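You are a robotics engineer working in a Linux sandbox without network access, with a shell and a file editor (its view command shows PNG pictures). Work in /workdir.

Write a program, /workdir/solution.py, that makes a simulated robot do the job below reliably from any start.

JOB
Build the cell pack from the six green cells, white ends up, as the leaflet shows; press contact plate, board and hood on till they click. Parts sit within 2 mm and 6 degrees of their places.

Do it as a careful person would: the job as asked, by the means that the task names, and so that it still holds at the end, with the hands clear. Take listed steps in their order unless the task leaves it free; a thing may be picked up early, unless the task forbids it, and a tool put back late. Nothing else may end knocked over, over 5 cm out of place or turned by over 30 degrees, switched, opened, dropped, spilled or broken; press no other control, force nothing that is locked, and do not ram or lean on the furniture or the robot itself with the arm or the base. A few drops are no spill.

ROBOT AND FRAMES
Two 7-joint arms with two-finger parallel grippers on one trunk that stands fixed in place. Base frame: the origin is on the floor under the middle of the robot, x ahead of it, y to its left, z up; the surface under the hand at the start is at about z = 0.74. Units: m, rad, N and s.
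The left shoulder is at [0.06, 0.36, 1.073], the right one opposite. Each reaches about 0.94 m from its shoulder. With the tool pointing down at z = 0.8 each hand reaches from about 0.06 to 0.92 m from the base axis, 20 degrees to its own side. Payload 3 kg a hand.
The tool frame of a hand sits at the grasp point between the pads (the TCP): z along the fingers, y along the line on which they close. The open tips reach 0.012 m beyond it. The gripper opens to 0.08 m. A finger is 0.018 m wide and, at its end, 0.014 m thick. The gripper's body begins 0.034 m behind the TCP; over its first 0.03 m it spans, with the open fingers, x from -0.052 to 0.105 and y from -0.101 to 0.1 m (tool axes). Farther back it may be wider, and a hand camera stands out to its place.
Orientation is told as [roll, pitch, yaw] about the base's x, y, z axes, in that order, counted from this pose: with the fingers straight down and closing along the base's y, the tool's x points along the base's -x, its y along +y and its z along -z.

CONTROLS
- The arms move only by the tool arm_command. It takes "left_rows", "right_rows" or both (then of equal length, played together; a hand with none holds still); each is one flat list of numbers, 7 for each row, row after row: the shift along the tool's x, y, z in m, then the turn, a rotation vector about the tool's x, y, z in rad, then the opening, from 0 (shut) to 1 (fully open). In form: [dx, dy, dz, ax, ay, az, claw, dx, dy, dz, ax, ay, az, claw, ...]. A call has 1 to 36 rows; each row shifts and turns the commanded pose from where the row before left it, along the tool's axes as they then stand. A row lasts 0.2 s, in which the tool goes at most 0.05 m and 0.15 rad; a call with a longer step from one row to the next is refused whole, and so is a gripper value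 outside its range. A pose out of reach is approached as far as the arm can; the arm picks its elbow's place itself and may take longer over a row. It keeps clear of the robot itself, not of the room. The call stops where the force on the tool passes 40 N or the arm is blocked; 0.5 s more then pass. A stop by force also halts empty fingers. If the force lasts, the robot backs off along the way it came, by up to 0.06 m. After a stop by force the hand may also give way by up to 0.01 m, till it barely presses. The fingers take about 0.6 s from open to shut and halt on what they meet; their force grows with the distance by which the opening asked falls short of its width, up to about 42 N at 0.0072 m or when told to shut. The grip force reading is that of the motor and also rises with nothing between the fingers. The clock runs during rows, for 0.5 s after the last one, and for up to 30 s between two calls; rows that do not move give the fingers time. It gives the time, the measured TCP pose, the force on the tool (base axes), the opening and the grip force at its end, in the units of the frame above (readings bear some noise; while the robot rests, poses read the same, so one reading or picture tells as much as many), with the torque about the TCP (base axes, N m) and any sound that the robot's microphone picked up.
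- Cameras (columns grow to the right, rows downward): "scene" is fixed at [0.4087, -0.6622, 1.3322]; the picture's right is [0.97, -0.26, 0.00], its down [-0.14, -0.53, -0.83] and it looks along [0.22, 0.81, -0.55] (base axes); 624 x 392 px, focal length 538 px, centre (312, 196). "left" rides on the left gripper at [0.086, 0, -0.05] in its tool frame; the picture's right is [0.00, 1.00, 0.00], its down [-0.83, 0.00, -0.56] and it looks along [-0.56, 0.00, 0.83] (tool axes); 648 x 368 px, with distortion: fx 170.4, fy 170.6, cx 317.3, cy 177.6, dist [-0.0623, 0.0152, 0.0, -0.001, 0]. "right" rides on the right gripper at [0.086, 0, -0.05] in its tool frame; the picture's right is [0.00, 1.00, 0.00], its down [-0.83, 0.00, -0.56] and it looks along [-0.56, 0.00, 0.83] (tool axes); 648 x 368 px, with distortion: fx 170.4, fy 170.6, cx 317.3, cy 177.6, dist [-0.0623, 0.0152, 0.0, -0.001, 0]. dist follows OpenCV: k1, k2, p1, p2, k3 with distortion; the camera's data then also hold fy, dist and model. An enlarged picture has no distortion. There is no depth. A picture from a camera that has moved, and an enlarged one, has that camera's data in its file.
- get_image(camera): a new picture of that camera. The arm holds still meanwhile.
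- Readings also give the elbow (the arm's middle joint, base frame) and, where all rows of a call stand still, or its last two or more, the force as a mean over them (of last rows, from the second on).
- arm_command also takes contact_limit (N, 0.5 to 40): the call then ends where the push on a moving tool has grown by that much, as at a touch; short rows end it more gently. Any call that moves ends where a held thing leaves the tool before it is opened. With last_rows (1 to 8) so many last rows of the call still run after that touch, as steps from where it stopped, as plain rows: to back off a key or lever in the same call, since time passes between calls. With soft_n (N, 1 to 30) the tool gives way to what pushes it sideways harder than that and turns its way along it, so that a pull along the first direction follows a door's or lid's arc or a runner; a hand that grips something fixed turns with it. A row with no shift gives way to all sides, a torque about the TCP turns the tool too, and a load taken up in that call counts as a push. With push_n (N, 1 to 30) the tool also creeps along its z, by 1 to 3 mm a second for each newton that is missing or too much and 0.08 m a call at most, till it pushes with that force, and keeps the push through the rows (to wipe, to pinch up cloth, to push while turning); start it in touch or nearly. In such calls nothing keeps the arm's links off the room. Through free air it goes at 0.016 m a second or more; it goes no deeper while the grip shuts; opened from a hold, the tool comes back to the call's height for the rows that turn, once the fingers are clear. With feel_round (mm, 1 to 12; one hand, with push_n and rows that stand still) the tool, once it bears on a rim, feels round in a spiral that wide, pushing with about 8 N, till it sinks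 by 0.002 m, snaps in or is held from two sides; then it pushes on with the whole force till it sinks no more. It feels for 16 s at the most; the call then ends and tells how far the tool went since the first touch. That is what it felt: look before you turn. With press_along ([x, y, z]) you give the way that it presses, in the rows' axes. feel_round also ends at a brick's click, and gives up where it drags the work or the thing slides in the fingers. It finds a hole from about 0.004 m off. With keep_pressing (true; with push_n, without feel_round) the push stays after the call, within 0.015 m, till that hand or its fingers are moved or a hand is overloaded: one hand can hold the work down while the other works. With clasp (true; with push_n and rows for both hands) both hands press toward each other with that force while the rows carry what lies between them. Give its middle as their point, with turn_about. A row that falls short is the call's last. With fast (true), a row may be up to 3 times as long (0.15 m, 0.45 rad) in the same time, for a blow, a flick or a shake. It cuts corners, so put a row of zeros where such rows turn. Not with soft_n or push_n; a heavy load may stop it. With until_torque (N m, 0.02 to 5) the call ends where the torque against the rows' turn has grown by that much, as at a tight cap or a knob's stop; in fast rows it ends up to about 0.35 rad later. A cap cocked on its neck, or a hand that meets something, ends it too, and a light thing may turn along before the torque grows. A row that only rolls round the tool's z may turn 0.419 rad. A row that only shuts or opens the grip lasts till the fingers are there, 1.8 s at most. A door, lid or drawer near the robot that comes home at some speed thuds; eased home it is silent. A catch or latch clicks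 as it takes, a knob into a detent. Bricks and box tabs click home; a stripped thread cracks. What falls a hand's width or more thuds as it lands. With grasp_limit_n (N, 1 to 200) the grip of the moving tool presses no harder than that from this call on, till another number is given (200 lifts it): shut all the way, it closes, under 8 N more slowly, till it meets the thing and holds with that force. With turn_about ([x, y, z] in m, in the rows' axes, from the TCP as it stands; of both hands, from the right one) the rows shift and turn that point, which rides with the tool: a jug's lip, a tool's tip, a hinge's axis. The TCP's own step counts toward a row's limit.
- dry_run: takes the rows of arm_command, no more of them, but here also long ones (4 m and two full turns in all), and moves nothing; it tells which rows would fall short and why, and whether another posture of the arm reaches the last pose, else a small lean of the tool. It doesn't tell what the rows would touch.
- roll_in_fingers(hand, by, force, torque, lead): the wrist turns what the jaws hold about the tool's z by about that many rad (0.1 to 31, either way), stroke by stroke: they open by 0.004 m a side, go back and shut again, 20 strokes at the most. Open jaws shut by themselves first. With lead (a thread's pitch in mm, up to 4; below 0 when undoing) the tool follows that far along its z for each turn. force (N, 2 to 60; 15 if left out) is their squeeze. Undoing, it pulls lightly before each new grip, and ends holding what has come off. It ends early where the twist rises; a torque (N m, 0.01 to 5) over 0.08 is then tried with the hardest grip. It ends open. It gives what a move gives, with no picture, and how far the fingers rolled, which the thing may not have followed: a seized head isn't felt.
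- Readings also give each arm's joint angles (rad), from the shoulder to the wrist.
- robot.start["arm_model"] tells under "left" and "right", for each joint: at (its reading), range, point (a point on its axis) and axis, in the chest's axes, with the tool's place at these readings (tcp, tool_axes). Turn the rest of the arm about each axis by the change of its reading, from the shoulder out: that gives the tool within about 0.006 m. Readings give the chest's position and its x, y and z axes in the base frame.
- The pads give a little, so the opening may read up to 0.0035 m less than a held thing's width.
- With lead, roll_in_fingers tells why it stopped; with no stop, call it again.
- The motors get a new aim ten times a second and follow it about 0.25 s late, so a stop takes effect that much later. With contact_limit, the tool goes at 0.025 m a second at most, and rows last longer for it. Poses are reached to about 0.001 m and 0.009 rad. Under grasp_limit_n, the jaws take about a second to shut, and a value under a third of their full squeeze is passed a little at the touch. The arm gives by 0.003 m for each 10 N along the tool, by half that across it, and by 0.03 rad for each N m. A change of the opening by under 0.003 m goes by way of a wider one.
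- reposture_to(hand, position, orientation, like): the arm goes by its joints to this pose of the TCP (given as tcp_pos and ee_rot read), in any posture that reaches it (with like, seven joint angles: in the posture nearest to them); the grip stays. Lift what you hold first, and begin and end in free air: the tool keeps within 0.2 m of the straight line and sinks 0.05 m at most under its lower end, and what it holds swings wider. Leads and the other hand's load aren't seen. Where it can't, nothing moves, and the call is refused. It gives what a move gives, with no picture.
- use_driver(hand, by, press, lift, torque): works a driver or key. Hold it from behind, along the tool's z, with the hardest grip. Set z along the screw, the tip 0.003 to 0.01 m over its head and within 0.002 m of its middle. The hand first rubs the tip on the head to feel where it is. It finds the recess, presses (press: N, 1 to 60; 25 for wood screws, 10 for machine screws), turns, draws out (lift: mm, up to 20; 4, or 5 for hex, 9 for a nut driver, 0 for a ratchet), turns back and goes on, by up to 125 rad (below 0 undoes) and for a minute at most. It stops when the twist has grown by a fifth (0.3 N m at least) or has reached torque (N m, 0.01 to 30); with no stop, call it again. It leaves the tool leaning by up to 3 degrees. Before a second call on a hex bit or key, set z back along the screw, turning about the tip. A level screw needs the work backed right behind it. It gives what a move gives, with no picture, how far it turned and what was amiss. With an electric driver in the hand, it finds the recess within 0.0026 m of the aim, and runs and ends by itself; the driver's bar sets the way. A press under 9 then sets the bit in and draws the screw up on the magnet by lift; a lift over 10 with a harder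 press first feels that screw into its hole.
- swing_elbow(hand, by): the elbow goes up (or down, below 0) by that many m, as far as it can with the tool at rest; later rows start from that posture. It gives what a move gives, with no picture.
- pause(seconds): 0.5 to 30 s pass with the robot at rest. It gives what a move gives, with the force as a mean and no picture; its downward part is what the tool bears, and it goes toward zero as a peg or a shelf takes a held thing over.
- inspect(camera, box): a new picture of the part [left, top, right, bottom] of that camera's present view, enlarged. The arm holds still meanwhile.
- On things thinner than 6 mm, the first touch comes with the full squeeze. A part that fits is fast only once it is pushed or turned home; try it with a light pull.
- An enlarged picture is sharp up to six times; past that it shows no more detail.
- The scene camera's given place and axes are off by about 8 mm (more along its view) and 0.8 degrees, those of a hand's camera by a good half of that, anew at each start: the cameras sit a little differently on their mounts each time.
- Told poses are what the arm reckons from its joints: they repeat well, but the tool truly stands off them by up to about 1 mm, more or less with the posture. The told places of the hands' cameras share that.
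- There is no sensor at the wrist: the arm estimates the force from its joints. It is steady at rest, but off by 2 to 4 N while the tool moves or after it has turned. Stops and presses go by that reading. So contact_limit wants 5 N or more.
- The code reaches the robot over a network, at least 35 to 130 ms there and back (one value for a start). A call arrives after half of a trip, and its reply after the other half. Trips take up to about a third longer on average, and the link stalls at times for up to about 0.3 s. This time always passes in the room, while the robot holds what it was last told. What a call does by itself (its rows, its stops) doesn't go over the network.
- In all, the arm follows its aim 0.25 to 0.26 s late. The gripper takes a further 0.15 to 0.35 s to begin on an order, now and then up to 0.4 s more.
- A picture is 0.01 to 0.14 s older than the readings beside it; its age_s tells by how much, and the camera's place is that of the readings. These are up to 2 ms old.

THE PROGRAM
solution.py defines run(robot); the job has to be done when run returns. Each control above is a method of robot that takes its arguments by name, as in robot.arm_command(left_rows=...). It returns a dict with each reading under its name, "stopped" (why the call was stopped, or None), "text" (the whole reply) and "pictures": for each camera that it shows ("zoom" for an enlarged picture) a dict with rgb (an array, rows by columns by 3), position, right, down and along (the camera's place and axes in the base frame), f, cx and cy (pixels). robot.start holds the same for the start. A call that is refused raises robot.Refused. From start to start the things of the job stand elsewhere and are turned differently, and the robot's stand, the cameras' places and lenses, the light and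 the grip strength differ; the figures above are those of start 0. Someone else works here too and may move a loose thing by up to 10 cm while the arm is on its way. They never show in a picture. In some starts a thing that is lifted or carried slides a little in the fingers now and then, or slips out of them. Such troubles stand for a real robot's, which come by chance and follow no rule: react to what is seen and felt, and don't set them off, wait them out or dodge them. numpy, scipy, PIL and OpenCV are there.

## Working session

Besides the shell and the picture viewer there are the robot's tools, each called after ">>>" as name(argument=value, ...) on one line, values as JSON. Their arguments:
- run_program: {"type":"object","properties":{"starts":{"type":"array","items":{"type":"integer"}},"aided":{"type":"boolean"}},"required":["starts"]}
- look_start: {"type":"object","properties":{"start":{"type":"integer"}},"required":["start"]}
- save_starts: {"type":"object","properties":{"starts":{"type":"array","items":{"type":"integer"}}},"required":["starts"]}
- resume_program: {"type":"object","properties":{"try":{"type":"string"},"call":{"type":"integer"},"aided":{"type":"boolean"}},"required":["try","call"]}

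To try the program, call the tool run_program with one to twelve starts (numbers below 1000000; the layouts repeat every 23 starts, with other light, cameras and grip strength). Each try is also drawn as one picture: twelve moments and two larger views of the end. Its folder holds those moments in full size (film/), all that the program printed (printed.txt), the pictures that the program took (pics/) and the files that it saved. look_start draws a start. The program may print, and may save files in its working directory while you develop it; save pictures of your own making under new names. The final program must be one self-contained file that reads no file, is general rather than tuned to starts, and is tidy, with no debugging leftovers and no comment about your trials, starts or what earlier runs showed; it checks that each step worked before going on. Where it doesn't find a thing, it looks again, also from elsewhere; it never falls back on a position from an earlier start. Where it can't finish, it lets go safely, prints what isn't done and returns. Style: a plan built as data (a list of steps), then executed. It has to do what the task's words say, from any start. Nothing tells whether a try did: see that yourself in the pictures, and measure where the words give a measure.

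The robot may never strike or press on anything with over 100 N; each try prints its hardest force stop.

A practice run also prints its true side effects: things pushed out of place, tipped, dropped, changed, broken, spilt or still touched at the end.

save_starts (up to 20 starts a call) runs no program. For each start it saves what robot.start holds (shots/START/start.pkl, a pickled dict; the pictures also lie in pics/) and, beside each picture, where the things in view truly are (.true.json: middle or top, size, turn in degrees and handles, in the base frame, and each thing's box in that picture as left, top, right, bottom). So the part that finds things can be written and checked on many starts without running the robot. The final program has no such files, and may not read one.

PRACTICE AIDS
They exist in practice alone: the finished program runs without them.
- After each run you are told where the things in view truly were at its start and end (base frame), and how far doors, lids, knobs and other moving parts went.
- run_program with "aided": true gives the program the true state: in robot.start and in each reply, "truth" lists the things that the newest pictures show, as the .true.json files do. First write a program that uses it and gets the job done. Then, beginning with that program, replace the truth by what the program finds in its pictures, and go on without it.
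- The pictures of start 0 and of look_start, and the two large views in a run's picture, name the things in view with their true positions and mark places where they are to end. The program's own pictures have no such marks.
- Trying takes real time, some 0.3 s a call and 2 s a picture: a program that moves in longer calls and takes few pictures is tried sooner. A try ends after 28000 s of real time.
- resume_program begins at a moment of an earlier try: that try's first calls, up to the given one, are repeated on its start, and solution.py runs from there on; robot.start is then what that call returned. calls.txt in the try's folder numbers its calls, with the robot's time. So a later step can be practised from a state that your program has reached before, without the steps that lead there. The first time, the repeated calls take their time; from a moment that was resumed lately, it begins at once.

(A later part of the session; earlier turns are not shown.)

>>> run_program(starts=[102,103,104,105,106,107,108,109])

```text
start 102: the program ran to its end; ended at 473 s after 310 calls; force stops 0; side effects: none; picture: runs/032_start102/film.png
truly, at the start (base frame, m): cell tray middle [0.702, -0.143, 0.772], turned 78.0 degrees; green cell middle [0.72, 0.121, 0.773], turned -95.0 degrees; green cell middle [0.631, 0.332, 0.773], turned 146.0 degrees; green cell middle [0.678, 0.112, 0.773], turned -129.0 degrees; green cell middle [0.844, 0.376, 0.773], turned 26.0 degrees; green cell middle [0.639, 0.162, 0.773], turned -176.0 degrees; green cell middle [0.791, 0.427, 0.773], turned 116.0 degrees; contact plate middle [0.571, 0.137, 0.746], turned -71.0 degrees; usb board middle [0.671, 0.019, 0.746], turned 15.0 degrees; case hood middle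 [0.558, 0.037, 0.78], turned 93.0 degrees; dead cell middle [0.686, 0.372, 0.778], turned -90.0 degrees; board rest middle [0.76, -0.025, 0.747], turned -90.0 degrees; cell stand middle [0.71, 0.3, 0.749], turned -90.0 degrees; dead cell middle [0.734, 0.276, 0.778], turned -90.0 degrees; battery cover middle [0.7, -0.386, 0.755], turned -90.0 degrees; leaflet middle [0.929, 0.11, 0.873], turned -90.0 degrees
truly, at the end (base frame, m): cell tray middle [0.408, 0.034, 0.772], turned 89.0 degrees; green cell middle [0.398, 0.055, 0.779], turned 145.0 degrees; green cell middle [0.419, 0.034, 0.779], turned -130.0 degrees; green cell middle [0.397, 0.012, 0.779], turned 25.0 degrees; green cell middle [0.419, 0.055, 0.779], turned -176.0 degrees; green cell middle [0.397, 0.034, 0.779], turned 117.0 degrees; contact plate middle [0.408, 0.034, 0.81], turned -90.0 degrees; usb board middle [0.408, 0.034, 0.82], turned -90.0 degrees; case hood middle [0.408, 0.034, 0.786], turned 90.0 degrees; dead cell middle [0.686, 0.372, 0.778], turned -90.0 degrees; battery cover middle [0.7, -0.386, 0.755], turned -90.0 degrees; cell stand middle [0.71, 0.3, 0.749], turned -90.0 degrees; dead cell middle [0.734, 0.276, 0.778], turned -90.0 degrees; circuit board middle [0.7, -0.47, 0.755], turned -90.0 degrees; wide parts rest middle [0.7, -0.47, 0.746], turned -90.0 degrees; key mat middle [0.7, -0.55, 0.755], turned -90.0 degrees
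The cell pack is built.

start 103: the program ran to its end; ended at 617 s after 413 calls; force stops 0; side effects: none; picture: runs/032_start103/film.png
truly, at the start (base frame, m): cell tray middle [0.485, 0.147, 0.772], turned 41.0 degrees; green cell middle [0.666, 0.033, 0.773], turned -151.0 degrees; green cell middle [0.782, 0.11, 0.773], turned -169.0 degrees; green cell middle [0.555, 0.245, 0.773], turned -174.0 degrees; green cell middle [0.737, 0.017, 0.773], turned -18.0 degrees; green cell middle [0.783, 0.325, 0.773], turned 24.0 degrees; green cell middle [0.547, 0.047, 0.773], turned -56.0 degrees; contact plate middle [0.643, -0.048, 0.746], turned -107.0 degrees; usb board middle [0.781, -0.129, 0.754], turned -180.0 degrees; case hood middle [0.642, -0.231, 0.78], turned -167.0 degrees; dead cell middle [0.686, 0.322, 0.778], turned -90.0 degrees; board rest middle [0.751, -0.108, 0.746], turned -90.0 degrees; battery cover middle [0.7, -0.436, 0.755], turned -90.0 degrees; dead cell middle [0.734, 0.226, 0.778], turned -90.0 degrees; cell stand middle [0.71, 0.25, 0.749], turned -90.0 degrees; wide parts rest middle [0.7, -0.52, 0.746], turned -90.0 degrees
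truly, at the end (base frame, m): cell tray middle [0.425, -0.041, 0.772], turned 89.0 degrees; green cell middle [0.436, -0.041, 0.779], turned -148.0 degrees; green cell middle [0.415, -0.041, 0.779], turned -170.0 degrees; green cell middle [0.436, -0.063, 0.779], turned -175.0 degrees; green cell middle [0.415, -0.019, 0.779], turned -16.0 degrees; green cell middle [0.414, -0.062, 0.779], turned 31.0 degrees; green cell middle [0.436, -0.02, 0.779], turned -57.0 degrees; contact plate middle [0.425, -0.041, 0.81], turned -91.0 degrees; usb board middle [0.425, -0.041, 0.82], turned 89.0 degrees; case hood middle [0.425, -0.041, 0.786], turned -91.0 degrees; dead cell middle [0.686, 0.322, 0.778], turned -90.0 degrees; battery cover middle [0.7, -0.436, 0.755], turned -90.0 degrees; cell stand middle [0.71, 0.25, 0.749], turned -90.0 degrees; dead cell middle [0.734, 0.226, 0.778], turned -90.0 degrees; wide parts rest middle [0.7, -0.52, 0.746], turned -90.0 degrees; circuit board middle [0.7, -0.52, 0.755], turned -90.0 degrees
put cell 4 into the tray: the left hand stopped: the held thing left the tool
put cell 6 into the tray: the left hand stopped: the held thing left the tool
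put cell 6 into the tray: the left hand stopped: the held thing left the tool
put cell 6 into the tray: no hand can get at the cell
The cell pack is built.

start 104: the program ran to its end; ended at 540 s after 373 calls; force stops 0; side effects: none; picture: runs/032_start104/film.png
truly, at the start (base frame, m): cell tray middle [0.767, 0.07, 0.772], turned -81.0 degrees; green cell middle [0.705, 0.483, 0.773], turned -165.0 degrees; green cell middle [0.685, 0.144, 0.773], turned 104.0 degrees; green cell middle [0.599, 0.062, 0.773], turned 61.0 degrees; green cell middle [0.853, 0.477, 0.773], turned -149.0 degrees; green cell middle [0.64, 0.01, 0.773], turned 37.0 degrees; green cell middle [0.568, 0.247, 0.773], turned -177.0 degrees; contact plate middle [0.671, 0.07, 0.746], turned -12.0 degrees; usb board middle [0.616, -0.111, 0.746], turned -44.0 degrees; case hood middle [0.63, -0.194, 0.78], turned -166.0 degrees; dead cell middle [0.686, 0.372, 0.778], turned -90.0 degrees; dead cell middle [0.734, 0.276, 0.778], turned -90.0 degrees; cell stand middle [0.71, 0.3, 0.749], turned -90.0 degrees; board rest middle [0.76, -0.025, 0.747], turned -90.0 degrees; battery cover middle [0.7, -0.386, 0.755], turned -90.0 degrees
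truly, at the end (base frame, m): cell tray middle [0.469, -0.011, 0.772], turned -91.0 degrees; green cell middle [0.458, -0.01, 0.779], turned 142.0 degrees; green cell middle [0.479, -0.033, 0.779], turned 103.0 degrees; green cell middle [0.48, 0.01, 0.779], turned 60.0 degrees; green cell middle [0.458, -0.032, 0.779], turned -151.0 degrees; green cell middle [0.48, -0.011, 0.779], turned 37.0 degrees; green cell middle [0.459, 0.011, 0.779], turned -178.0 degrees; contact plate middle [0.469, -0.011, 0.81], turned -91.0 degrees; usb board middle [0.469, -0.011, 0.82], turned -91.0 degrees; case hood middle [0.469, -0.011, 0.786], turned -91.0 degrees; dead cell middle [0.686, 0.372, 0.778], turned -90.0 degrees; battery cover middle [0.7, -0.386, 0.755], turned -90.0 degrees; cell stand middle [0.71, 0.3, 0.749], turned -90.0 degrees; dead cell middle [0.734, 0.276, 0.778], turned -90.0 degrees; circuit board middle [0.7, -0.47, 0.755], turned -90.0 degrees; wide parts rest middle [0.7, -0.47, 0.746], turned -90.0 degrees
stand the tray where both hands reach it: the tray is not where it was
put cell 5 into the tray: the left hand stopped: the held thing left the tool
put cell 6 into the tray: the left hand stopped: the held thing left the tool
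The cell pack is built.

start 105: the program ran to its end; ended at 493 s after 313 calls; force stops 0; side effects: none; picture: runs/032_start105/film.png
truly, at the start (base frame, m): cell tray middle [0.676, -0.169, 0.772], turned -85.0 degrees; green cell middle [0.641, 0.059, 0.773], turned 84.0 degrees; green cell middle [0.696, 0.195, 0.773], turned -15.0 degrees; green cell middle [0.738, 0.175, 0.773], turned 16.0 degrees; green cell middle [0.616, 0.411, 0.773], turned -2.0 degrees; green cell middle [0.762, 0.538, 0.773], turned -69.0 degrees; green cell middle [0.51, 0.227, 0.773], turned -102.0 degrees; contact plate middle [0.611, 0.152, 0.746], turned 123.0 degrees; usb board middle [0.661, -0.016, 0.746], turned 146.0 degrees; case hood middle [0.754, -0.082, 0.78], turned -178.0 degrees; dead cell middle [0.686, 0.422, 0.778], turned -90.0 degrees; dead cell middle [0.734, 0.326, 0.778], turned -90.0 degrees; cell stand middle [0.71, 0.35, 0.749], turned -90.0 degrees; battery cover middle [0.7, -0.336, 0.755], turned -90.0 degrees; circuit board middle [0.7, -0.42, 0.755], turned -90.0 degrees; wide parts rest middle [0.7, -0.42, 0.746], turned -90.0 degrees
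truly, at the end (base frame, m): cell tray middle [0.472, 0.008, 0.772], turned -92.0 degrees; green cell middle [0.484, 0.028, 0.779], turned 80.0 degrees; green cell middle [0.482, -0.015, 0.779], turned -15.0 degrees; green cell middle [0.462, 0.029, 0.779], turned 13.0 degrees; green cell middle [0.462, 0.008, 0.779], turned -5.0 degrees; green cell middle [0.46, -0.014, 0.779], turned -149.0 degrees; green cell middle [0.483, 0.007, 0.779], turned -103.0 degrees; contact plate middle [0.472, 0.008, 0.81], turned 88.0 degrees; usb board middle [0.472, 0.008, 0.82], turned 87.0 degrees; case hood middle [0.472, 0.008, 0.786], turned -93.0 degrees; dead cell middle [0.686, 0.422, 0.778], turned -90.0 degrees; battery cover middle [0.7, -0.336, 0.755], turned -90.0 degrees; cell stand middle [0.71, 0.35, 0.749], turned -90.0 degrees; circuit board middle [0.7, -0.42, 0.755], turned -90.0 degrees; wide parts rest middle [0.7, -0.42, 0.746], turned -90.0 degrees; dead cell middle [0.734, 0.326, 0.778], turned -90.0 degrees
The cell pack is built.

start 106: the program ran to its end; ended at 471 s after 303 calls; force stops 0; side effects: none; picture: runs/032_start106/film.png
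truly, at the start (base frame, m): cell tray middle [0.575, 0.1, 0.772], turned 18.0 degrees; green cell middle [0.534, 0.329, 0.773], turned 70.0 degrees; green cell middle [0.689, 0.179, 0.773], turned 112.0 degrees; green cell middle [0.77, 0.099, 0.773], turned -125.0 degrees; green cell middle [0.682, 0.466, 0.773], turned 33.0 degrees; green cell middle [0.538, 0.394, 0.773], turned 63.0 degrees; green cell middle [0.718, 0.125, 0.773], turned 48.0 degrees; contact plate middle [0.582, 0.219, 0.746], turned 104.0 degrees; usb board middle [0.551, 0.184, 0.755], turned -114.0 degrees; case hood middle [0.716, -0.15, 0.78], turned -71.0 degrees; board rest middle [0.76, -0.025, 0.747], turned -90.0 degrees; dead cell middle [0.686, 0.372, 0.778], turned -90.0 degrees; cell stand middle [0.71, 0.3, 0.749], turned -90.0 degrees; dead cell middle [0.734, 0.276, 0.778], turned -90.0 degrees; leaflet middle [0.912, 0.026, 0.873], turned -91.0 degrees; battery cover middle [0.7, -0.386, 0.755], turned -90.0 degrees
truly, at the end (base frame, m): cell tray middle [0.488, -0.01, 0.772], turned 90.0 degrees; green cell middle [0.477, 0.011, 0.779], turned 70.0 degrees; green cell middle [0.498, -0.01, 0.779], turned 112.0 degrees; green cell middle [0.498, -0.032, 0.779], turned -124.0 degrees; green cell middle [0.477, -0.031, 0.779], turned -12.0 degrees; green cell middle [0.477, -0.01, 0.779], turned 63.0 degrees; green cell middle [0.498, 0.011, 0.779], turned 48.0 degrees; contact plate middle [0.488, -0.01, 0.81], turned 90.0 degrees; usb board middle [0.488, -0.01, 0.82], turned -90.0 degrees; case hood middle [0.488, -0.01, 0.786], turned 90.0 degrees; dead cell middle [0.686, 0.372, 0.778], turned -90.0 degrees; battery cover middle [0.7, -0.386, 0.755], turned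 -90.0 degrees; cell stand middle [0.71, 0.3, 0.749], turned -90.0 degrees; dead cell middle [0.734, 0.276, 0.778], turned -90.0 degrees; circuit board middle [0.7, -0.47, 0.755], turned -90.0 degrees; wide parts rest middle [0.7, -0.47, 0.746], turned -90.0 degrees
The cell pack is built.

start 107: the program ran to its end; ended at 445 s after 303 calls; force stops 0; side effects: none; picture: runs/032_start107/film.png
truly, at the start (base frame, m): cell tray middle [0.707, 0.057, 0.772], turned -93.0 degrees; green cell middle [0.815, 0.36, 0.773], turned 48.0 degrees; green cell middle [0.613, 0.055, 0.773], turned -79.0 degrees; green cell middle [0.622, 0.101, 0.773], turned 69.0 degrees; green cell middle [0.636, 0.17, 0.773], turned -165.0 degrees; green cell middle [0.849, 0.21, 0.773], turned -47.0 degrees; green cell middle [0.836, 0.262, 0.773], turned -57.0 degrees; contact plate middle [0.616, -0.038, 0.746], turned -90.0 degrees; usb board middle [0.654, -0.15, 0.746], turned 97.0 degrees; case hood middle [0.787, 0.047, 0.78], turned -70.0 degrees; board rest middle [0.81, -0.075, 0.747], turned -90.0 degrees; dead cell middle [0.736, 0.322, 0.778], turned -90.0 degrees; battery cover middle [0.75, -0.436, 0.755], turned -90.0 degrees; dead cell middle [0.784, 0.226, 0.778], turned -90.0 degrees; cell stand middle [0.76, 0.25, 0.749], turned -90.0 degrees
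truly, at the end (base frame, m): cell tray middle [0.477, 0.0, 0.772], turned -91.0 degrees; green cell middle [0.466, 0.0, 0.779], turned 47.0 degrees; green cell middle [0.488, 0.021, 0.779], turned -110.0 degrees; green cell middle [0.488, 0.0, 0.779], turned 68.0 degrees; green cell middle [0.487, -0.022, 0.779], turned -166.0 degrees; green cell middle [0.466, -0.021, 0.779], turned -48.0 degrees; green cell middle [0.467, 0.021, 0.779], turned -57.0 degrees; contact plate middle [0.477, 0.0, 0.81], turned -91.0 degrees; usb board middle [0.477, 0.0, 0.82], turned 89.0 degrees; case hood middle [0.477, 0.0, 0.786], turned -91.0 degrees; dead cell middle [0.736, 0.322, 0.778], turned -90.0 degrees; battery cover middle [0.75, -0.436, 0.755], turned -90.0 degrees; cell stand middle [0.76, 0.25, 0.749], turned -90.0 degrees
The cell pack is built.

start 108: the program ran to its end; ended at 519 s after 351 calls; force stops 0; side effects: none; picture: runs/032_start108/film.png
truly, at the start (base frame, m): cell tray middle [0.595, 0.365, 0.772], turned -2.0 degrees; green cell middle [0.756, 0.171, 0.773], turned 102.0 degrees; green cell middle [0.656, 0.121, 0.773], turned 51.0 degrees; green cell middle [0.826, 0.318, 0.773], turned 82.0 degrees; green cell middle [0.666, 0.384, 0.773], turned 89.0 degrees; green cell middle [0.701, 0.126, 0.773], turned -111.0 degrees; green cell middle [0.838, 0.153, 0.773], turned -161.0 degrees; contact plate middle [0.758, -0.162, 0.746], turned 47.0 degrees; usb board middle [0.663, 0.241, 0.746], turned -150.0 degrees; case hood middle [0.661, -0.084, 0.78], turned -19.0 degrees; board rest middle [0.81, 0.025, 0.747], turned -90.0 degrees; dead cell middle [0.736, 0.422, 0.778], turned -90.0 degrees
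truly, at the end (base frame, m): cell tray middle [0.48, -0.001, 0.772], turned -89.0 degrees; green cell middle [0.491, 0.02, 0.779], turned 54.0 degrees; green cell middle [0.47, -0.002, 0.779], turned 82.0 degrees; green cell middle [0.469, 0.02, 0.779], turned 89.0 degrees; green cell middle [0.491, -0.001, 0.779], turned -111.0 degrees; contact plate middle [0.48, -0.001, 0.81], turned -89.0 degrees; usb board middle [0.48, -0.001, 0.82], turned -89.0 degrees; case hood middle [0.48, -0.001, 0.786], turned -89.0 degrees; dead cell middle [0.736, 0.422, 0.778], turned -90.0 degrees; battery cover middle [0.75, -0.336, 0.755], turned -90.0 degrees; circuit board middle [0.75, -0.42, 0.755], turned -90.0 degrees; wide parts rest middle [0.75, -0.42, 0.746], turned -90.0 degrees; cell stand middle [0.76, 0.35, 0.749], turned -90.0 degrees; dead cell middle [0.784, 0.326, 0.778], turned -90.0 degrees
The cell pack is built.

start 109: the program ran to its end; ended at 455 s after 304 calls; force stops 0; side effects: none; picture: runs/032_start109/film.png
truly, at the start (base frame, m): cell tray middle [0.563, -0.147, 0.772], turned 50.0 degrees; green cell middle [0.77, 0.029, 0.773], turned -115.0 degrees; green cell middle [0.599, 0.078, 0.773], turned -105.0 degrees; green cell middle [0.632, 0.129, 0.773], turned -52.0 degrees; green cell middle [0.601, 0.267, 0.773], turned 4.0 degrees; green cell middle [0.704, 0.049, 0.773], turned -159.0 degrees; green cell middle [0.68, 0.245, 0.773], turned -69.0 degrees; contact plate middle [0.757, -0.257, 0.746], turned -139.0 degrees; usb board middle [0.696, -0.051, 0.746], turned -9.0 degrees; case hood middle [0.715, -0.162, 0.78], turned -100.0 degrees; dead cell middle [0.736, 0.322, 0.778], turned -90.0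 degrees; dead cell middle [0.784, 0.226, 0.778], turned -90.0 degrees; cell stand middle [0.76, 0.25, 0.749], turned -90.0 degrees; board rest middle [0.81, -0.075, 0.747], turned -90.0 degrees; battery cover middle [0.75, -0.436, 0.755], turned -90.0 degrees
truly, at the end (base frame, m): cell tray middle [0.462, 0.003, 0.772], turned 91.0 degrees; green cell middle [0.451, 0.003, 0.779], turned -114.0 degrees; green cell middle [0.472, 0.025, 0.779], turned -104.0 degrees; green cell middle [0.472, 0.003, 0.779], turned -55.0 degrees; green cell middle [0.45, 0.024, 0.779], turned 6.0 degrees; green cell middle [0.473, -0.018, 0.779], turned -158.0 degrees; green cell middle [0.451, -0.019, 0.779], turned -68.0 degrees; usb board middle [0.462, 0.003, 0.82], turned 91.0 degrees; case hood middle [0.462, 0.003, 0.786], turned -89.0 degrees; dead cell middle [0.736, 0.322, 0.778], turned -90.0 degrees; battery cover middle [0.75, -0.436, 0.755], turned -90.0 degrees; cell stand middle [0.76, 0.25, 0.749], turned -90.0 degrees
The cell pack is built.
```

```bash
cd /workdir && ls runs/032_start108/pics | grep -c png; ls runs/032_start108/pics | grep png | tail -3; ls runs/032_start108/film; cat > dev/endpics.py <<'E'
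# endpics.py DIR... : the program's last enlarged pictures of each try
import sys,glob,cv2,numpy as np
rows=[]
for d in sys.argv[1:]:
    fs=sorted(glob.glob(f'/workdir/runs/{d}/pics/*zoom*.png'))
    ims=[cv2.resize(cv2.imread(f)[::-1,::-1][:,140:508],(128,128),interpolation=cv2.INTER_AREA) for f in fs[-30:]]
    ims=[np.clip(255*(i/max(np.percentile(i,99),60))**0.7,0,255).astype(np.uint8) for i in ims]
    rows+=[np.hstack(ims[k:k+10]) for k in (0,10,20)]
cv2.imwrite('/workdir/dev/v.png',np.vstack(rows))
E
python3 dev/endpics.py 032_start102 032_start108 032_start109
```

```text
105
377_zoom.png
388_zoom.png
390_zoom.png
00_0s.png
01_25s.png
02_47s.png
03_81s.png
04_118s.png
05_151s.png
06_180s.png
07_226s.png
08_283s.png
09_354s.png
10_442s.png
11_519s.png
```

View /workdir/dev/v.png

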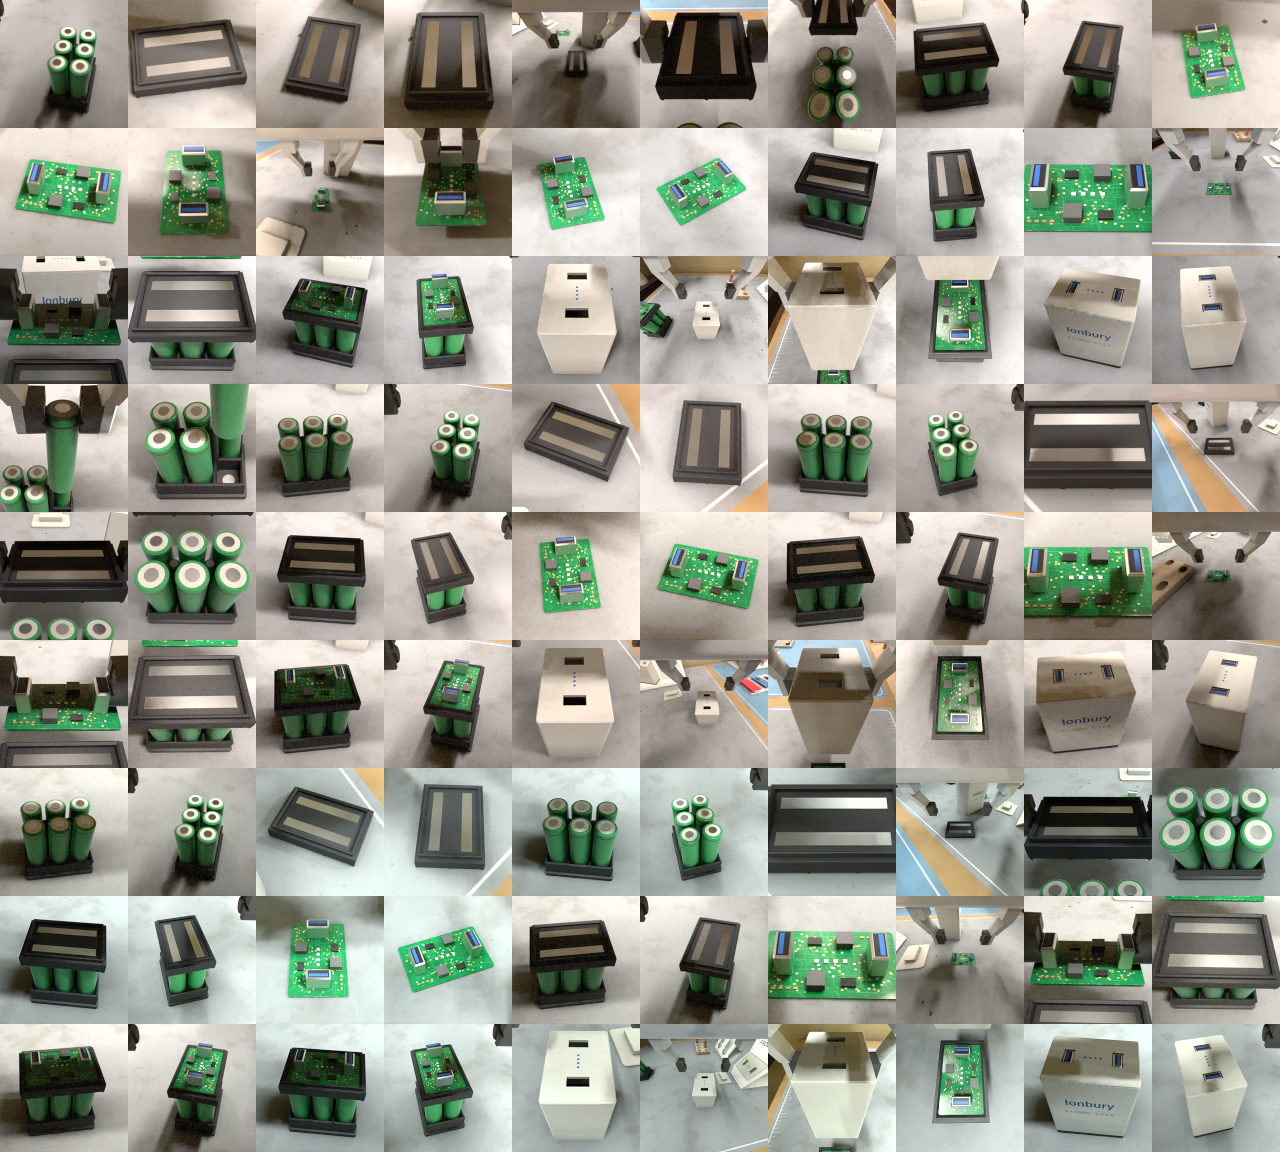

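>>> run_program(starts=[110,111,112,113,114,115,116])

```text
start 110: the program ran to its end; ended at 498 s after 343 calls; force stops 0; side effects: none; picture: runs/033_start110/film.png
truly, at the start (base frame, m): cell tray middle [0.677, -0.177, 0.772], turned -38.0 degrees; green cell middle [0.902, 0.318, 0.773], turned 105.0 degrees; green cell middle [0.862, 0.383, 0.773], turned -93.0 degrees; green cell middle [0.629, -0.104, 0.773], turned 26.0 degrees; green cell middle [0.597, 0.327, 0.773], turned 82.0 degrees; green cell middle [0.72, 0.131, 0.773], turned -120.0 degrees; green cell middle [0.616, 0.102, 0.773], turned 135.0 degrees; contact plate middle [0.82, -0.216, 0.746], turned -104.0 degrees; usb board middle [0.695, -0.066, 0.746], turned 82.0 degrees; case hood middle [0.751, 0.024, 0.78], turned -40.0 degrees; dead cell middle [0.736, 0.322, 0.778], turned -90.0 degrees; cell stand middle [0.76, 0.25, 0.749], turned -90.0 degrees; dead cell middle [0.784, 0.226, 0.778], turned -90.0 degrees; board rest middle [0.81, -0.075, 0.747], turned -90.0 degrees; battery cover middle [0.75, -0.436, 0.755], turned -90.0 degrees
truly, at the end (base frame, m): cell tray middle [0.482, 0.003, 0.772], turned -89.0 degrees; green cell middle [0.471, 0.003, 0.779], turned 106.0 degrees; green cell middle [0.472, -0.019, 0.779], turned -98.0 degrees; green cell middle [0.492, 0.003, 0.779], turned 26.0 degrees; green cell middle [0.471, 0.024, 0.779], turned 83.0 degrees; green cell middle [0.493, -0.018, 0.779], turned -120.0 degrees; green cell middle [0.492, 0.024, 0.779], turned 136.0 degrees; contact plate middle [0.482, 0.003, 0.81], turned -89.0 degrees; usb board middle [0.482, 0.003, 0.82], turned 91.0 degrees; case hood middle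 [0.482, 0.003, 0.786], turned 91.0 degrees; dead cell middle [0.736, 0.322, 0.778], turned -90.0 degrees; battery cover middle [0.75, -0.436, 0.755], turned -90.0 degrees; cell stand middle [0.76, 0.25, 0.749], turned -90.0 degrees
The cell pack is built.

start 111: the program ran to its end; ended at 485 s after 311 calls; force stops 0; side effects: none; picture: runs/033_start111/film.png
truly, at the start (base frame, m): cell tray middle [0.807, 0.091, 0.772], turned 106.0 degrees; green cell middle [0.888, 0.208, 0.773], turned -149.0 degrees; green cell middle [0.802, 0.02, 0.773], turned 1.0 degrees; green cell middle [0.628, 0.191, 0.773], turned 96.0 degrees; green cell middle [0.649, 0.304, 0.773], turned -100.0 degrees; green cell middle [0.646, 0.093, 0.773], turned 105.0 degrees; green cell middle [0.627, 0.25, 0.773], turned -162.0 degrees; contact plate middle [0.717, 0.043, 0.746], turned 48.0 degrees; usb board middle [0.788, -0.192, 0.746], turned 86.0 degrees; case hood middle [0.69, -0.191, 0.78], turned 53.0 degrees; dead cell middle [0.786, 0.372, 0.778], turned -90.0 degrees; board rest middle [0.86, -0.025, 0.747], turned -90.0 degrees; dead cell middle [0.834, 0.276, 0.778], turned -90.0 degrees; cell stand middle [0.81, 0.3, 0.749], turned -90.0 degrees; battery cover middle [0.8, -0.386, 0.755], turned -90.0 degrees
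truly, at the end (base frame, m): cell tray middle [0.49, 0.018, 0.772], turned 91.0 degrees; green cell middle [0.48, -0.003, 0.779], turned -143.0 degrees; green cell middle [0.479, 0.018, 0.779], turned 2.0 degrees; green cell middle [0.5, 0.018, 0.779], turned 103.0 degrees; green cell middle [0.479, 0.039, 0.779], turned -100.0 degrees; green cell middle [0.5, 0.039, 0.779], turned 102.0 degrees; green cell middle [0.501, -0.004, 0.779], turned -164.0 degrees; contact plate middle [0.49, 0.018, 0.81], turned -89.0 degrees; usb board middle [0.49, 0.018, 0.82], turned -89.0 degrees; case hood middle [0.49, 0.018, 0.786], turned 91.0 degrees; dead cell middle [0.786, 0.372, 0.778], turned -90.0 degrees
The cell pack is built.

start 112: the program ran to its end; ended at 548 s after 359 calls; force stops 0; side effects: none; picture: runs/033_start112/film.png
truly, at the start (base frame, m): cell tray middle [0.515, 0.221, 0.772], turned -94.0 degrees; green cell middle [0.813, 0.275, 0.773], turned 178.0 degrees; green cell middle [0.682, 0.103, 0.773], turned 117.0 degrees; green cell middle [0.567, 0.145, 0.773], turned 174.0 degrees; green cell middle [0.519, 0.312, 0.773], turned 165.0 degrees; green cell middle [0.712, 0.05, 0.773], turned -132.0 degrees; green cell middle [0.704, 0.378, 0.773], turned 90.0 degrees; contact plate middle [0.602, -0.075, 0.746], turned 97.0 degrees; usb board middle [0.683, -0.025, 0.746], turned -15.0 degrees; case hood middle [0.704, -0.292, 0.78], turned 74.0 degrees; dead cell middle [0.686, 0.322, 0.778], turned -90.0 degrees; board rest middle [0.76, -0.075, 0.747], turned -90.0 degrees; cell stand middle [0.71, 0.25, 0.749], turned -90.0 degrees; dead cell middle [0.734, 0.226, 0.778], turned -90.0 degrees
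truly, at the end (base frame, m): cell tray middle [0.493, 0.001, 0.772], turned -90.0 degrees; green cell middle [0.483, 0.001, 0.779], turned 171.0 degrees; green cell middle [0.504, 0.0, 0.779], turned 120.0 degrees; green cell middle [0.504, 0.022, 0.779], turned 168.0 degrees; green cell middle [0.483, 0.022, 0.779], turned 165.0 degrees; green cell middle [0.504, -0.021, 0.779], turned -132.0 degrees; green cell middle [0.482, -0.021, 0.779], turned 89.0 degrees; contact plate middle [0.493, 0.001, 0.81], turned 90.0 degrees; usb board middle [0.493, 0.001, 0.82], turned -90.0 degrees; case hood middle [0.493, 0.001, 0.786], turned 90.0 degrees; dead cell middle [0.686, 0.322, 0.778], turned -90.0 degrees; battery cover middle [0.7, -0.436, 0.755], turned -90.0 degrees; cell stand middle [0.71, 0.25, 0.749], turned -90.0 degrees; dead cell middle [0.734, 0.226, 0.778], turned -90.0 degrees; wide parts rest middle [0.7, -0.52, 0.746], turned -90.0 degrees; circuit board middle [0.7, -0.52, 0.755], turned -90.0 degrees
put cell 2 into the tray: the left hand stopped: the held thing left the tool
press the board on: the right hand stopped: the held thing left the tool
The cell pack is built.

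start 113: the program ran to its end; ended at 676 s after 447 calls; force stops 0; side effects: none; picture: runs/033_start113/film.png
truly, at the start (base frame, m): cell tray middle [0.569, -0.011, 0.772], turned 102.0 degrees; green cell middle [0.485, 0.058, 0.773], turned 140.0 degrees; green cell middle [0.74, 0.102, 0.773], turned 5.0 degrees; green cell middle [0.591, 0.09, 0.773], turned 34.0 degrees; green cell middle [0.719, 0.429, 0.773], turned 81.0 degrees; green cell middle [0.746, 0.39, 0.773], turned 134.0 degrees; green cell middle [0.799, 0.34, 0.773], turned 111.0 degrees; contact plate middle [0.653, 0.031, 0.746], turned 178.0 degrees; usb board middle [0.776, 0.025, 0.746], turned 24.0 degrees; case hood middle [0.84, -0.21, 0.78], turned -8.0 degrees; dead cell middle [0.686, 0.322, 0.778], turned -90.0 degrees; board rest middle [0.76, -0.075, 0.747], turned -90.0 degrees; cell stand middle [0.71, 0.25, 0.749], turned -90.0 degrees; dead cell middle [0.734, 0.226, 0.778], turned -90.0 degrees
truly, at the end (base frame, m): cell tray middle [0.57, -0.062, 0.772], turned 89.0 degrees; green cell middle [0.581, -0.041, 0.779], turned 139.0 degrees; green cell middle [0.58, -0.083, 0.779], turned 5.0 degrees; green cell middle [0.581, -0.062, 0.779], turned 33.0 degrees; green cell middle [0.559, -0.083, 0.779], turned 20.0 degrees; green cell middle [0.559, -0.061, 0.779], turned 145.0 degrees; green cell middle [0.559, -0.04, 0.779], turned 110.0 degrees; contact plate middle [0.57, -0.062, 0.81], turned 90.0 degrees; usb board middle [0.57, -0.062, 0.82], turned 90.0 degrees; case hood middle [0.57, -0.062, 0.786], turned 90.0 degrees; dead cell middle [0.686, 0.322, 0.778], turned -90.0 degrees; battery cover middle [0.7, -0.436,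 0.755], turned -90.0 degrees; cell stand middle [0.71, 0.25, 0.749], turned -90.0 degrees; dead cell middle [0.734, 0.226, 0.778], turned -90.0 degrees; wide parts rest middle [0.7, -0.52, 0.746], turned -90.0 degrees; circuit board middle [0.7, -0.52, 0.755], turned -90.0 degrees
put cell 5 into the tray: the left hand stopped: the held thing left the tool
put cell 5 into the tray: the cell doesn't go into its place
press the contact plate on: the contact plate is not where it was
The cell pack is built.

start 114: the program ran to its end; ended at 500 s after 321 calls; force stops 0; side effects: none; picture: runs/033_start114/film.png
truly, at the start (base frame, m): cell tray middle [0.556, 0.332, 0.772], turned -86.0 degrees; green cell middle [0.522, 0.059, 0.773], turned 34.0 degrees; green cell middle [0.692, 0.029, 0.773], turned 31.0 degrees; green cell middle [0.632, 0.127, 0.773], turned 4.0 degrees; green cell middle [0.652, 0.467, 0.773], turned -143.0 degrees; green cell middle [0.611, 0.396, 0.773], turned -100.0 degrees; green cell middle [0.631, 0.243, 0.773], turned 113.0 degrees; contact plate middle [0.556, -0.033, 0.746], turned -48.0 degrees; usb board middle [0.747, -0.161, 0.746], turned -84.0 degrees; case hood middle [0.66, -0.091, 0.78], turned 70.0 degrees; dead cell middle [0.686, 0.372, 0.778], turned -90.0 degrees; board rest middle [0.76, -0.025, 0.747], turned -90.0 degrees; dead cell middle [0.734, 0.276, 0.778], turned -90.0 degrees; cell stand middle [0.71, 0.3, 0.749], turned -90.0 degrees; leaflet middle [0.929, 0.11, 0.873], turned -90.0 degrees
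truly, at the end (base frame, m): cell tray middle [0.39, 0.012, 0.772], turned -91.0 degrees; green cell middle [0.401, 0.033, 0.779], turned 33.0 degrees; green cell middle [0.4, -0.01, 0.779], turned 30.0 degrees; green cell middle [0.4, 0.011, 0.779], turned 3.0 degrees; green cell middle [0.378, -0.01, 0.779], turned 156.0 degrees; green cell middle [0.379, 0.012, 0.779], turned -102.0 degrees; green cell middle [0.38, 0.033, 0.779], turned 112.0 degrees; contact plate middle [0.39, 0.012, 0.81], turned 88.0 degrees; usb board middle [0.39, 0.012, 0.82], turned -91.0 degrees; case hood middle [0.39, 0.012, 0.786], turned 88.0 degrees; dead cell middle [0.686, 0.372, 0.778], turned -90.0 degrees; battery cover middle [0.7, -0.386, 0.755], turned -90.0 degrees; cell stand middle [0.71, 0.3, 0.749], turned -90.0 degrees; dead cell middle [0.734, 0.276, 0.778], turned -90.0 degrees; circuit board middle [0.7, -0.47, 0.755], turned -90.0 degrees; wide parts rest middle [0.7, -0.47, 0.746], turned -90.0 degrees
press the contact plate on: a hood nearby seems to have moved
The cell pack is built.

start 115: the program ran to its end; ended at 493 s after 320 calls; force stops 0; side effects: none; picture: runs/033_start115/film.png
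truly, at the start (base frame, m): cell tray middle [0.729, -0.052, 0.772], turned 71.0 degrees; green cell middle [0.83, 0.3, 0.773], turned -18.0 degrees; green cell middle [0.552, 0.183, 0.773], turned 67.0 degrees; green cell middle [0.62, 0.086, 0.773], turned -50.0 degrees; green cell middle [0.725, 0.12, 0.773], turned -73.0 degrees; green cell middle [0.608, 0.15, 0.773], turned 51.0 degrees; green cell middle [0.77, 0.076, 0.773], turned 178.0 degrees; contact plate middle [0.537, 0.034, 0.746], turned 96.0 degrees; usb board middle [0.746, -0.171, 0.746], turned -13.0 degrees; case hood middle [0.597, -0.202, 0.78], turned -130.0 degrees; dead cell middle [0.736, 0.322, 0.778], turned -90.0 degrees; dead cell middle [0.784, 0.226, 0.778], turned -90.0 degrees; cell stand middle [0.76, 0.25, 0.749], turned -90.0 degrees; battery cover middle [0.75, -0.436, 0.755], turned -90.0 degrees; board rest middle [0.81, -0.075, 0.747], turned -90.0 degrees
truly, at the end (base frame, m): cell tray middle [0.441, -0.034, 0.772], turned 88.0 degrees; green cell middle [0.43, -0.055, 0.779], turned -19.0 degrees; green cell middle [0.452, -0.035, 0.779], turned 65.0 degrees; green cell middle [0.452, -0.013, 0.779], turned -51.0 degrees; green cell middle [0.431, -0.012, 0.779], turned -76.0 degrees; green cell middle [0.451, -0.056, 0.779], turned 55.0 degrees; green cell middle [0.43, -0.034, 0.779], turned 176.0 degrees; contact plate middle [0.441, -0.034, 0.81], turned 89.0 degrees; usb board middle [0.441, -0.034, 0.82], turned -92.0 degrees; case hood middle [0.441, -0.034, 0.786], turned -91.0 degrees; dead cell middle [0.736, 0.322, 0.778], turned -90.0 degrees; battery cover middle [0.75, -0.436, 0.755], turned -90.0 degrees; cell stand middle [0.76, 0.25, 0.749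], turned -90.0 degrees
press the contact plate on: the contact plate is not where it was
The cell pack is built.

start 116: the program ran to its end; ended at 573 s after 398 calls; force stops 0; side effects: none; picture: runs/033_start116/film.png
truly, at the start (base frame, m): cell tray middle [0.73, 0.058, 0.772], turned -50.0 degrees; green cell middle [0.838, 0.284, 0.773], turned 79.0 degrees; green cell middle [0.82, 0.384, 0.773], turned -156.0 degrees; green cell middle [0.839, 0.161, 0.773], turned 147.0 degrees; green cell middle [0.694, 0.377, 0.773], turned 133.0 degrees; green cell middle [0.636, 0.108, 0.773], turned -126.0 degrees; green cell middle [0.658, 0.186, 0.773], turned 137.0 degrees; contact plate middle [0.549, -0.021, 0.746], turned 57.0 degrees; usb board middle [0.756, -0.092, 0.749], turned -18.0 degrees; case hood middle [0.725, -0.197, 0.78], turned 64.0 degrees; board rest middle [0.815, -0.097, 0.747], turned -74.0 degrees; dead cell middle [0.736, 0.322, 0.778], turned -90.0 degrees; leaflet middle [0.975, 0.076, 0.873], turned -90.0 degrees
truly, at the end (base frame, m): cell tray middle [0.441, 0.025, 0.772], turned -92.0 degrees; green cell middle [0.431, 0.047, 0.779], turned 77.0 degrees; green cell middle [0.43, 0.025, 0.779], turned -158.0 degrees; green cell middle [0.429, 0.004, 0.779], turned 144.0 degrees; green cell middle [0.45, 0.003, 0.779], turned 131.0 degrees; green cell middle [0.452, 0.046, 0.779], turned -127.0 degrees; green cell middle [0.451, 0.025, 0.779], turned 135.0 degrees; contact plate middle [0.441, 0.025, 0.81], turned -93.0 degrees; usb board middle [0.441, 0.025, 0.82], turned -92.0 degrees; case hood middle [0.441, 0.025, 0.786], turned 87.0 degrees; dead cell middle [0.736, 0.322,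 0.778], turned -90.0 degrees; battery cover middle [0.75, -0.436, 0.755], turned -90.0 degrees; cell stand middle [0.76, 0.25, 0.749], turned -90.0 degrees
put cell 6 into the tray: the left hand stopped: the held thing left the tool
put cell 6 into the tray: the left hand stopped: the held thing left the tool
put cell 6 into the tray: the left hand stopped: the held thing left the tool
The cell pack is built.
```

```bash
cd /workdir && md5sum solution.py && wc -l solution.py && python3 -m py_compile solution.py && echo compiled && cat dev/endpics.py && ls runs | tail -30
```

```text
b0196c569782027f7ce2e37b4bb9ff66  solution.py
1944 solution.py
compiled
# endpics.py DIR... : the program's last enlarged pictures of each try
import sys,glob,cv2,numpy as np
rows=[]
for d in sys.argv[1:]:
    fs=sorted(glob.glob(f'/workdir/runs/{d}/pics/*zoom*.png'))
    ims=[cv2.resize(cv2.imread(f)[::-1,::-1][:,140:508],(128,128),interpolation=cv2.INTER_AREA) for f in fs[-30:]]
    ims=[np.clip(255*(i/max(np.percentile(i,99),60))**0.7,0,255).astype(np.uint8) for i in ims]
    rows+=[np.hstack(ims[k:k+10]) for k in (0,10,20)]
cv2.imwrite('/workdir/dev/v.png',np.vstack(rows))
030_start87
030_start88
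030_start89
030_start90
030_start91
030_start92
030_start93
031_start100
031_start101
031_start94
031_start95
031_start96
031_start97
031_start98
031_start99
032_start102
032_start103
032_start104
032_start105
032_start106
032_start107
032_start108
032_start109
033_start110
033_start111
033_start112
033_start113
033_start114
033_start115
033_start116
```

```bash
cd /workdir && for d in runs/031_start98 runs/031_start100 runs/032_start103 runs/032_start104 runs/033_start112 runs/033_start113 runs/033_start116; do echo "== $d"; cat $d/printed.txt | head -60; ls $d/pics | grep -c zoom; done
```

```text
== runs/031_start98
put cell 1 into the tray: the left hand stopped: the held thing left the tool
The cell pack is built.
216
== runs/031_start100
put cell 3 into the tray: the left hand stopped: the held thing left the tool
press the board on: a hood nearby seems to have moved
press the hood on: the hood is not where it was
The cell pack is built.
290
== runs/032_start103
put cell 4 into the tray: the left hand stopped: the held thing left the tool
put cell 6 into the tray: the left hand stopped: the held thing left the tool
put cell 6 into the tray: the left hand stopped: the held thing left the tool
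put cell 6 into the tray: no hand can get at the cell
The cell pack is built.
284
== runs/032_start104
stand the tray where both hands reach it: the tray is not where it was
put cell 5 into the tray: the left hand stopped: the held thing left the tool
put cell 6 into the tray: the left hand stopped: the held thing left the tool
The cell pack is built.
252
== runs/033_start112
put cell 2 into the tray: the left hand stopped: the held thing left the tool
press the board on: the right hand stopped: the held thing left the tool
The cell pack is built.
238
== runs/033_start113
put cell 5 into the tray: the left hand stopped: the held thing left the tool
put cell 5 into the tray: the cell doesn't go into its place
press the contact plate on: the contact plate is not where it was
The cell pack is built.
288
== runs/033_start116
put cell 6 into the tray: the left hand stopped: the held thing left the tool
put cell 6 into the tray: the left hand stopped: the held thing left the tool
put cell 6 into the tray: the left hand stopped: the held thing left the tool
The cell pack is built.
258
```

```bash
cd /workdir && cat > dev/endpics2.py <<'EOF'
import sys,glob,cv2,numpy as np
n=int(sys.argv[1]); out=sys.argv[2]
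rows=[]
for d in sys.argv[3:]:
    fs=sorted(glob.glob(f'/workdir/runs/{d}/pics/*zoom*.png'))
    ims=[cv2.resize(cv2.imread(f)[::-1,::-1][:,140:508],(110,110),interpolation=cv2.INTER_AREA) for f in fs[-n:]]
    ims=[np.clip(255*(i/max(np.percentile(i,99),60))**0.7,0,255).astype(np.uint8).copy() for i in ims]
    for i,f in zip(ims,fs[-n:]):
        cv2.putText(i,f.split('/')[-1].split('_')[0],(2,10),0,0.35,(0,0,255),1)
    rows+=[np.hstack(ims[k:k+15]) for k in range(0,n,15)]
    rows.append(np.full((6,110*15,3),255,np.uint8))
cv2.imwrite(out,np.vstack(rows))
EOF
python3 dev/endpics2.py 45 dev/v1.png 031_start98 032_start103 032_start104 033_start116; python3 dev/endpics2.py 75 dev/v2.png 031_start100 033_start112 033_start113; ls runs/031_start98/pics | tail -5
```

```text
367_zoom.png
378_zoom.json
378_zoom.png
380_zoom.json
380_zoom.png
```

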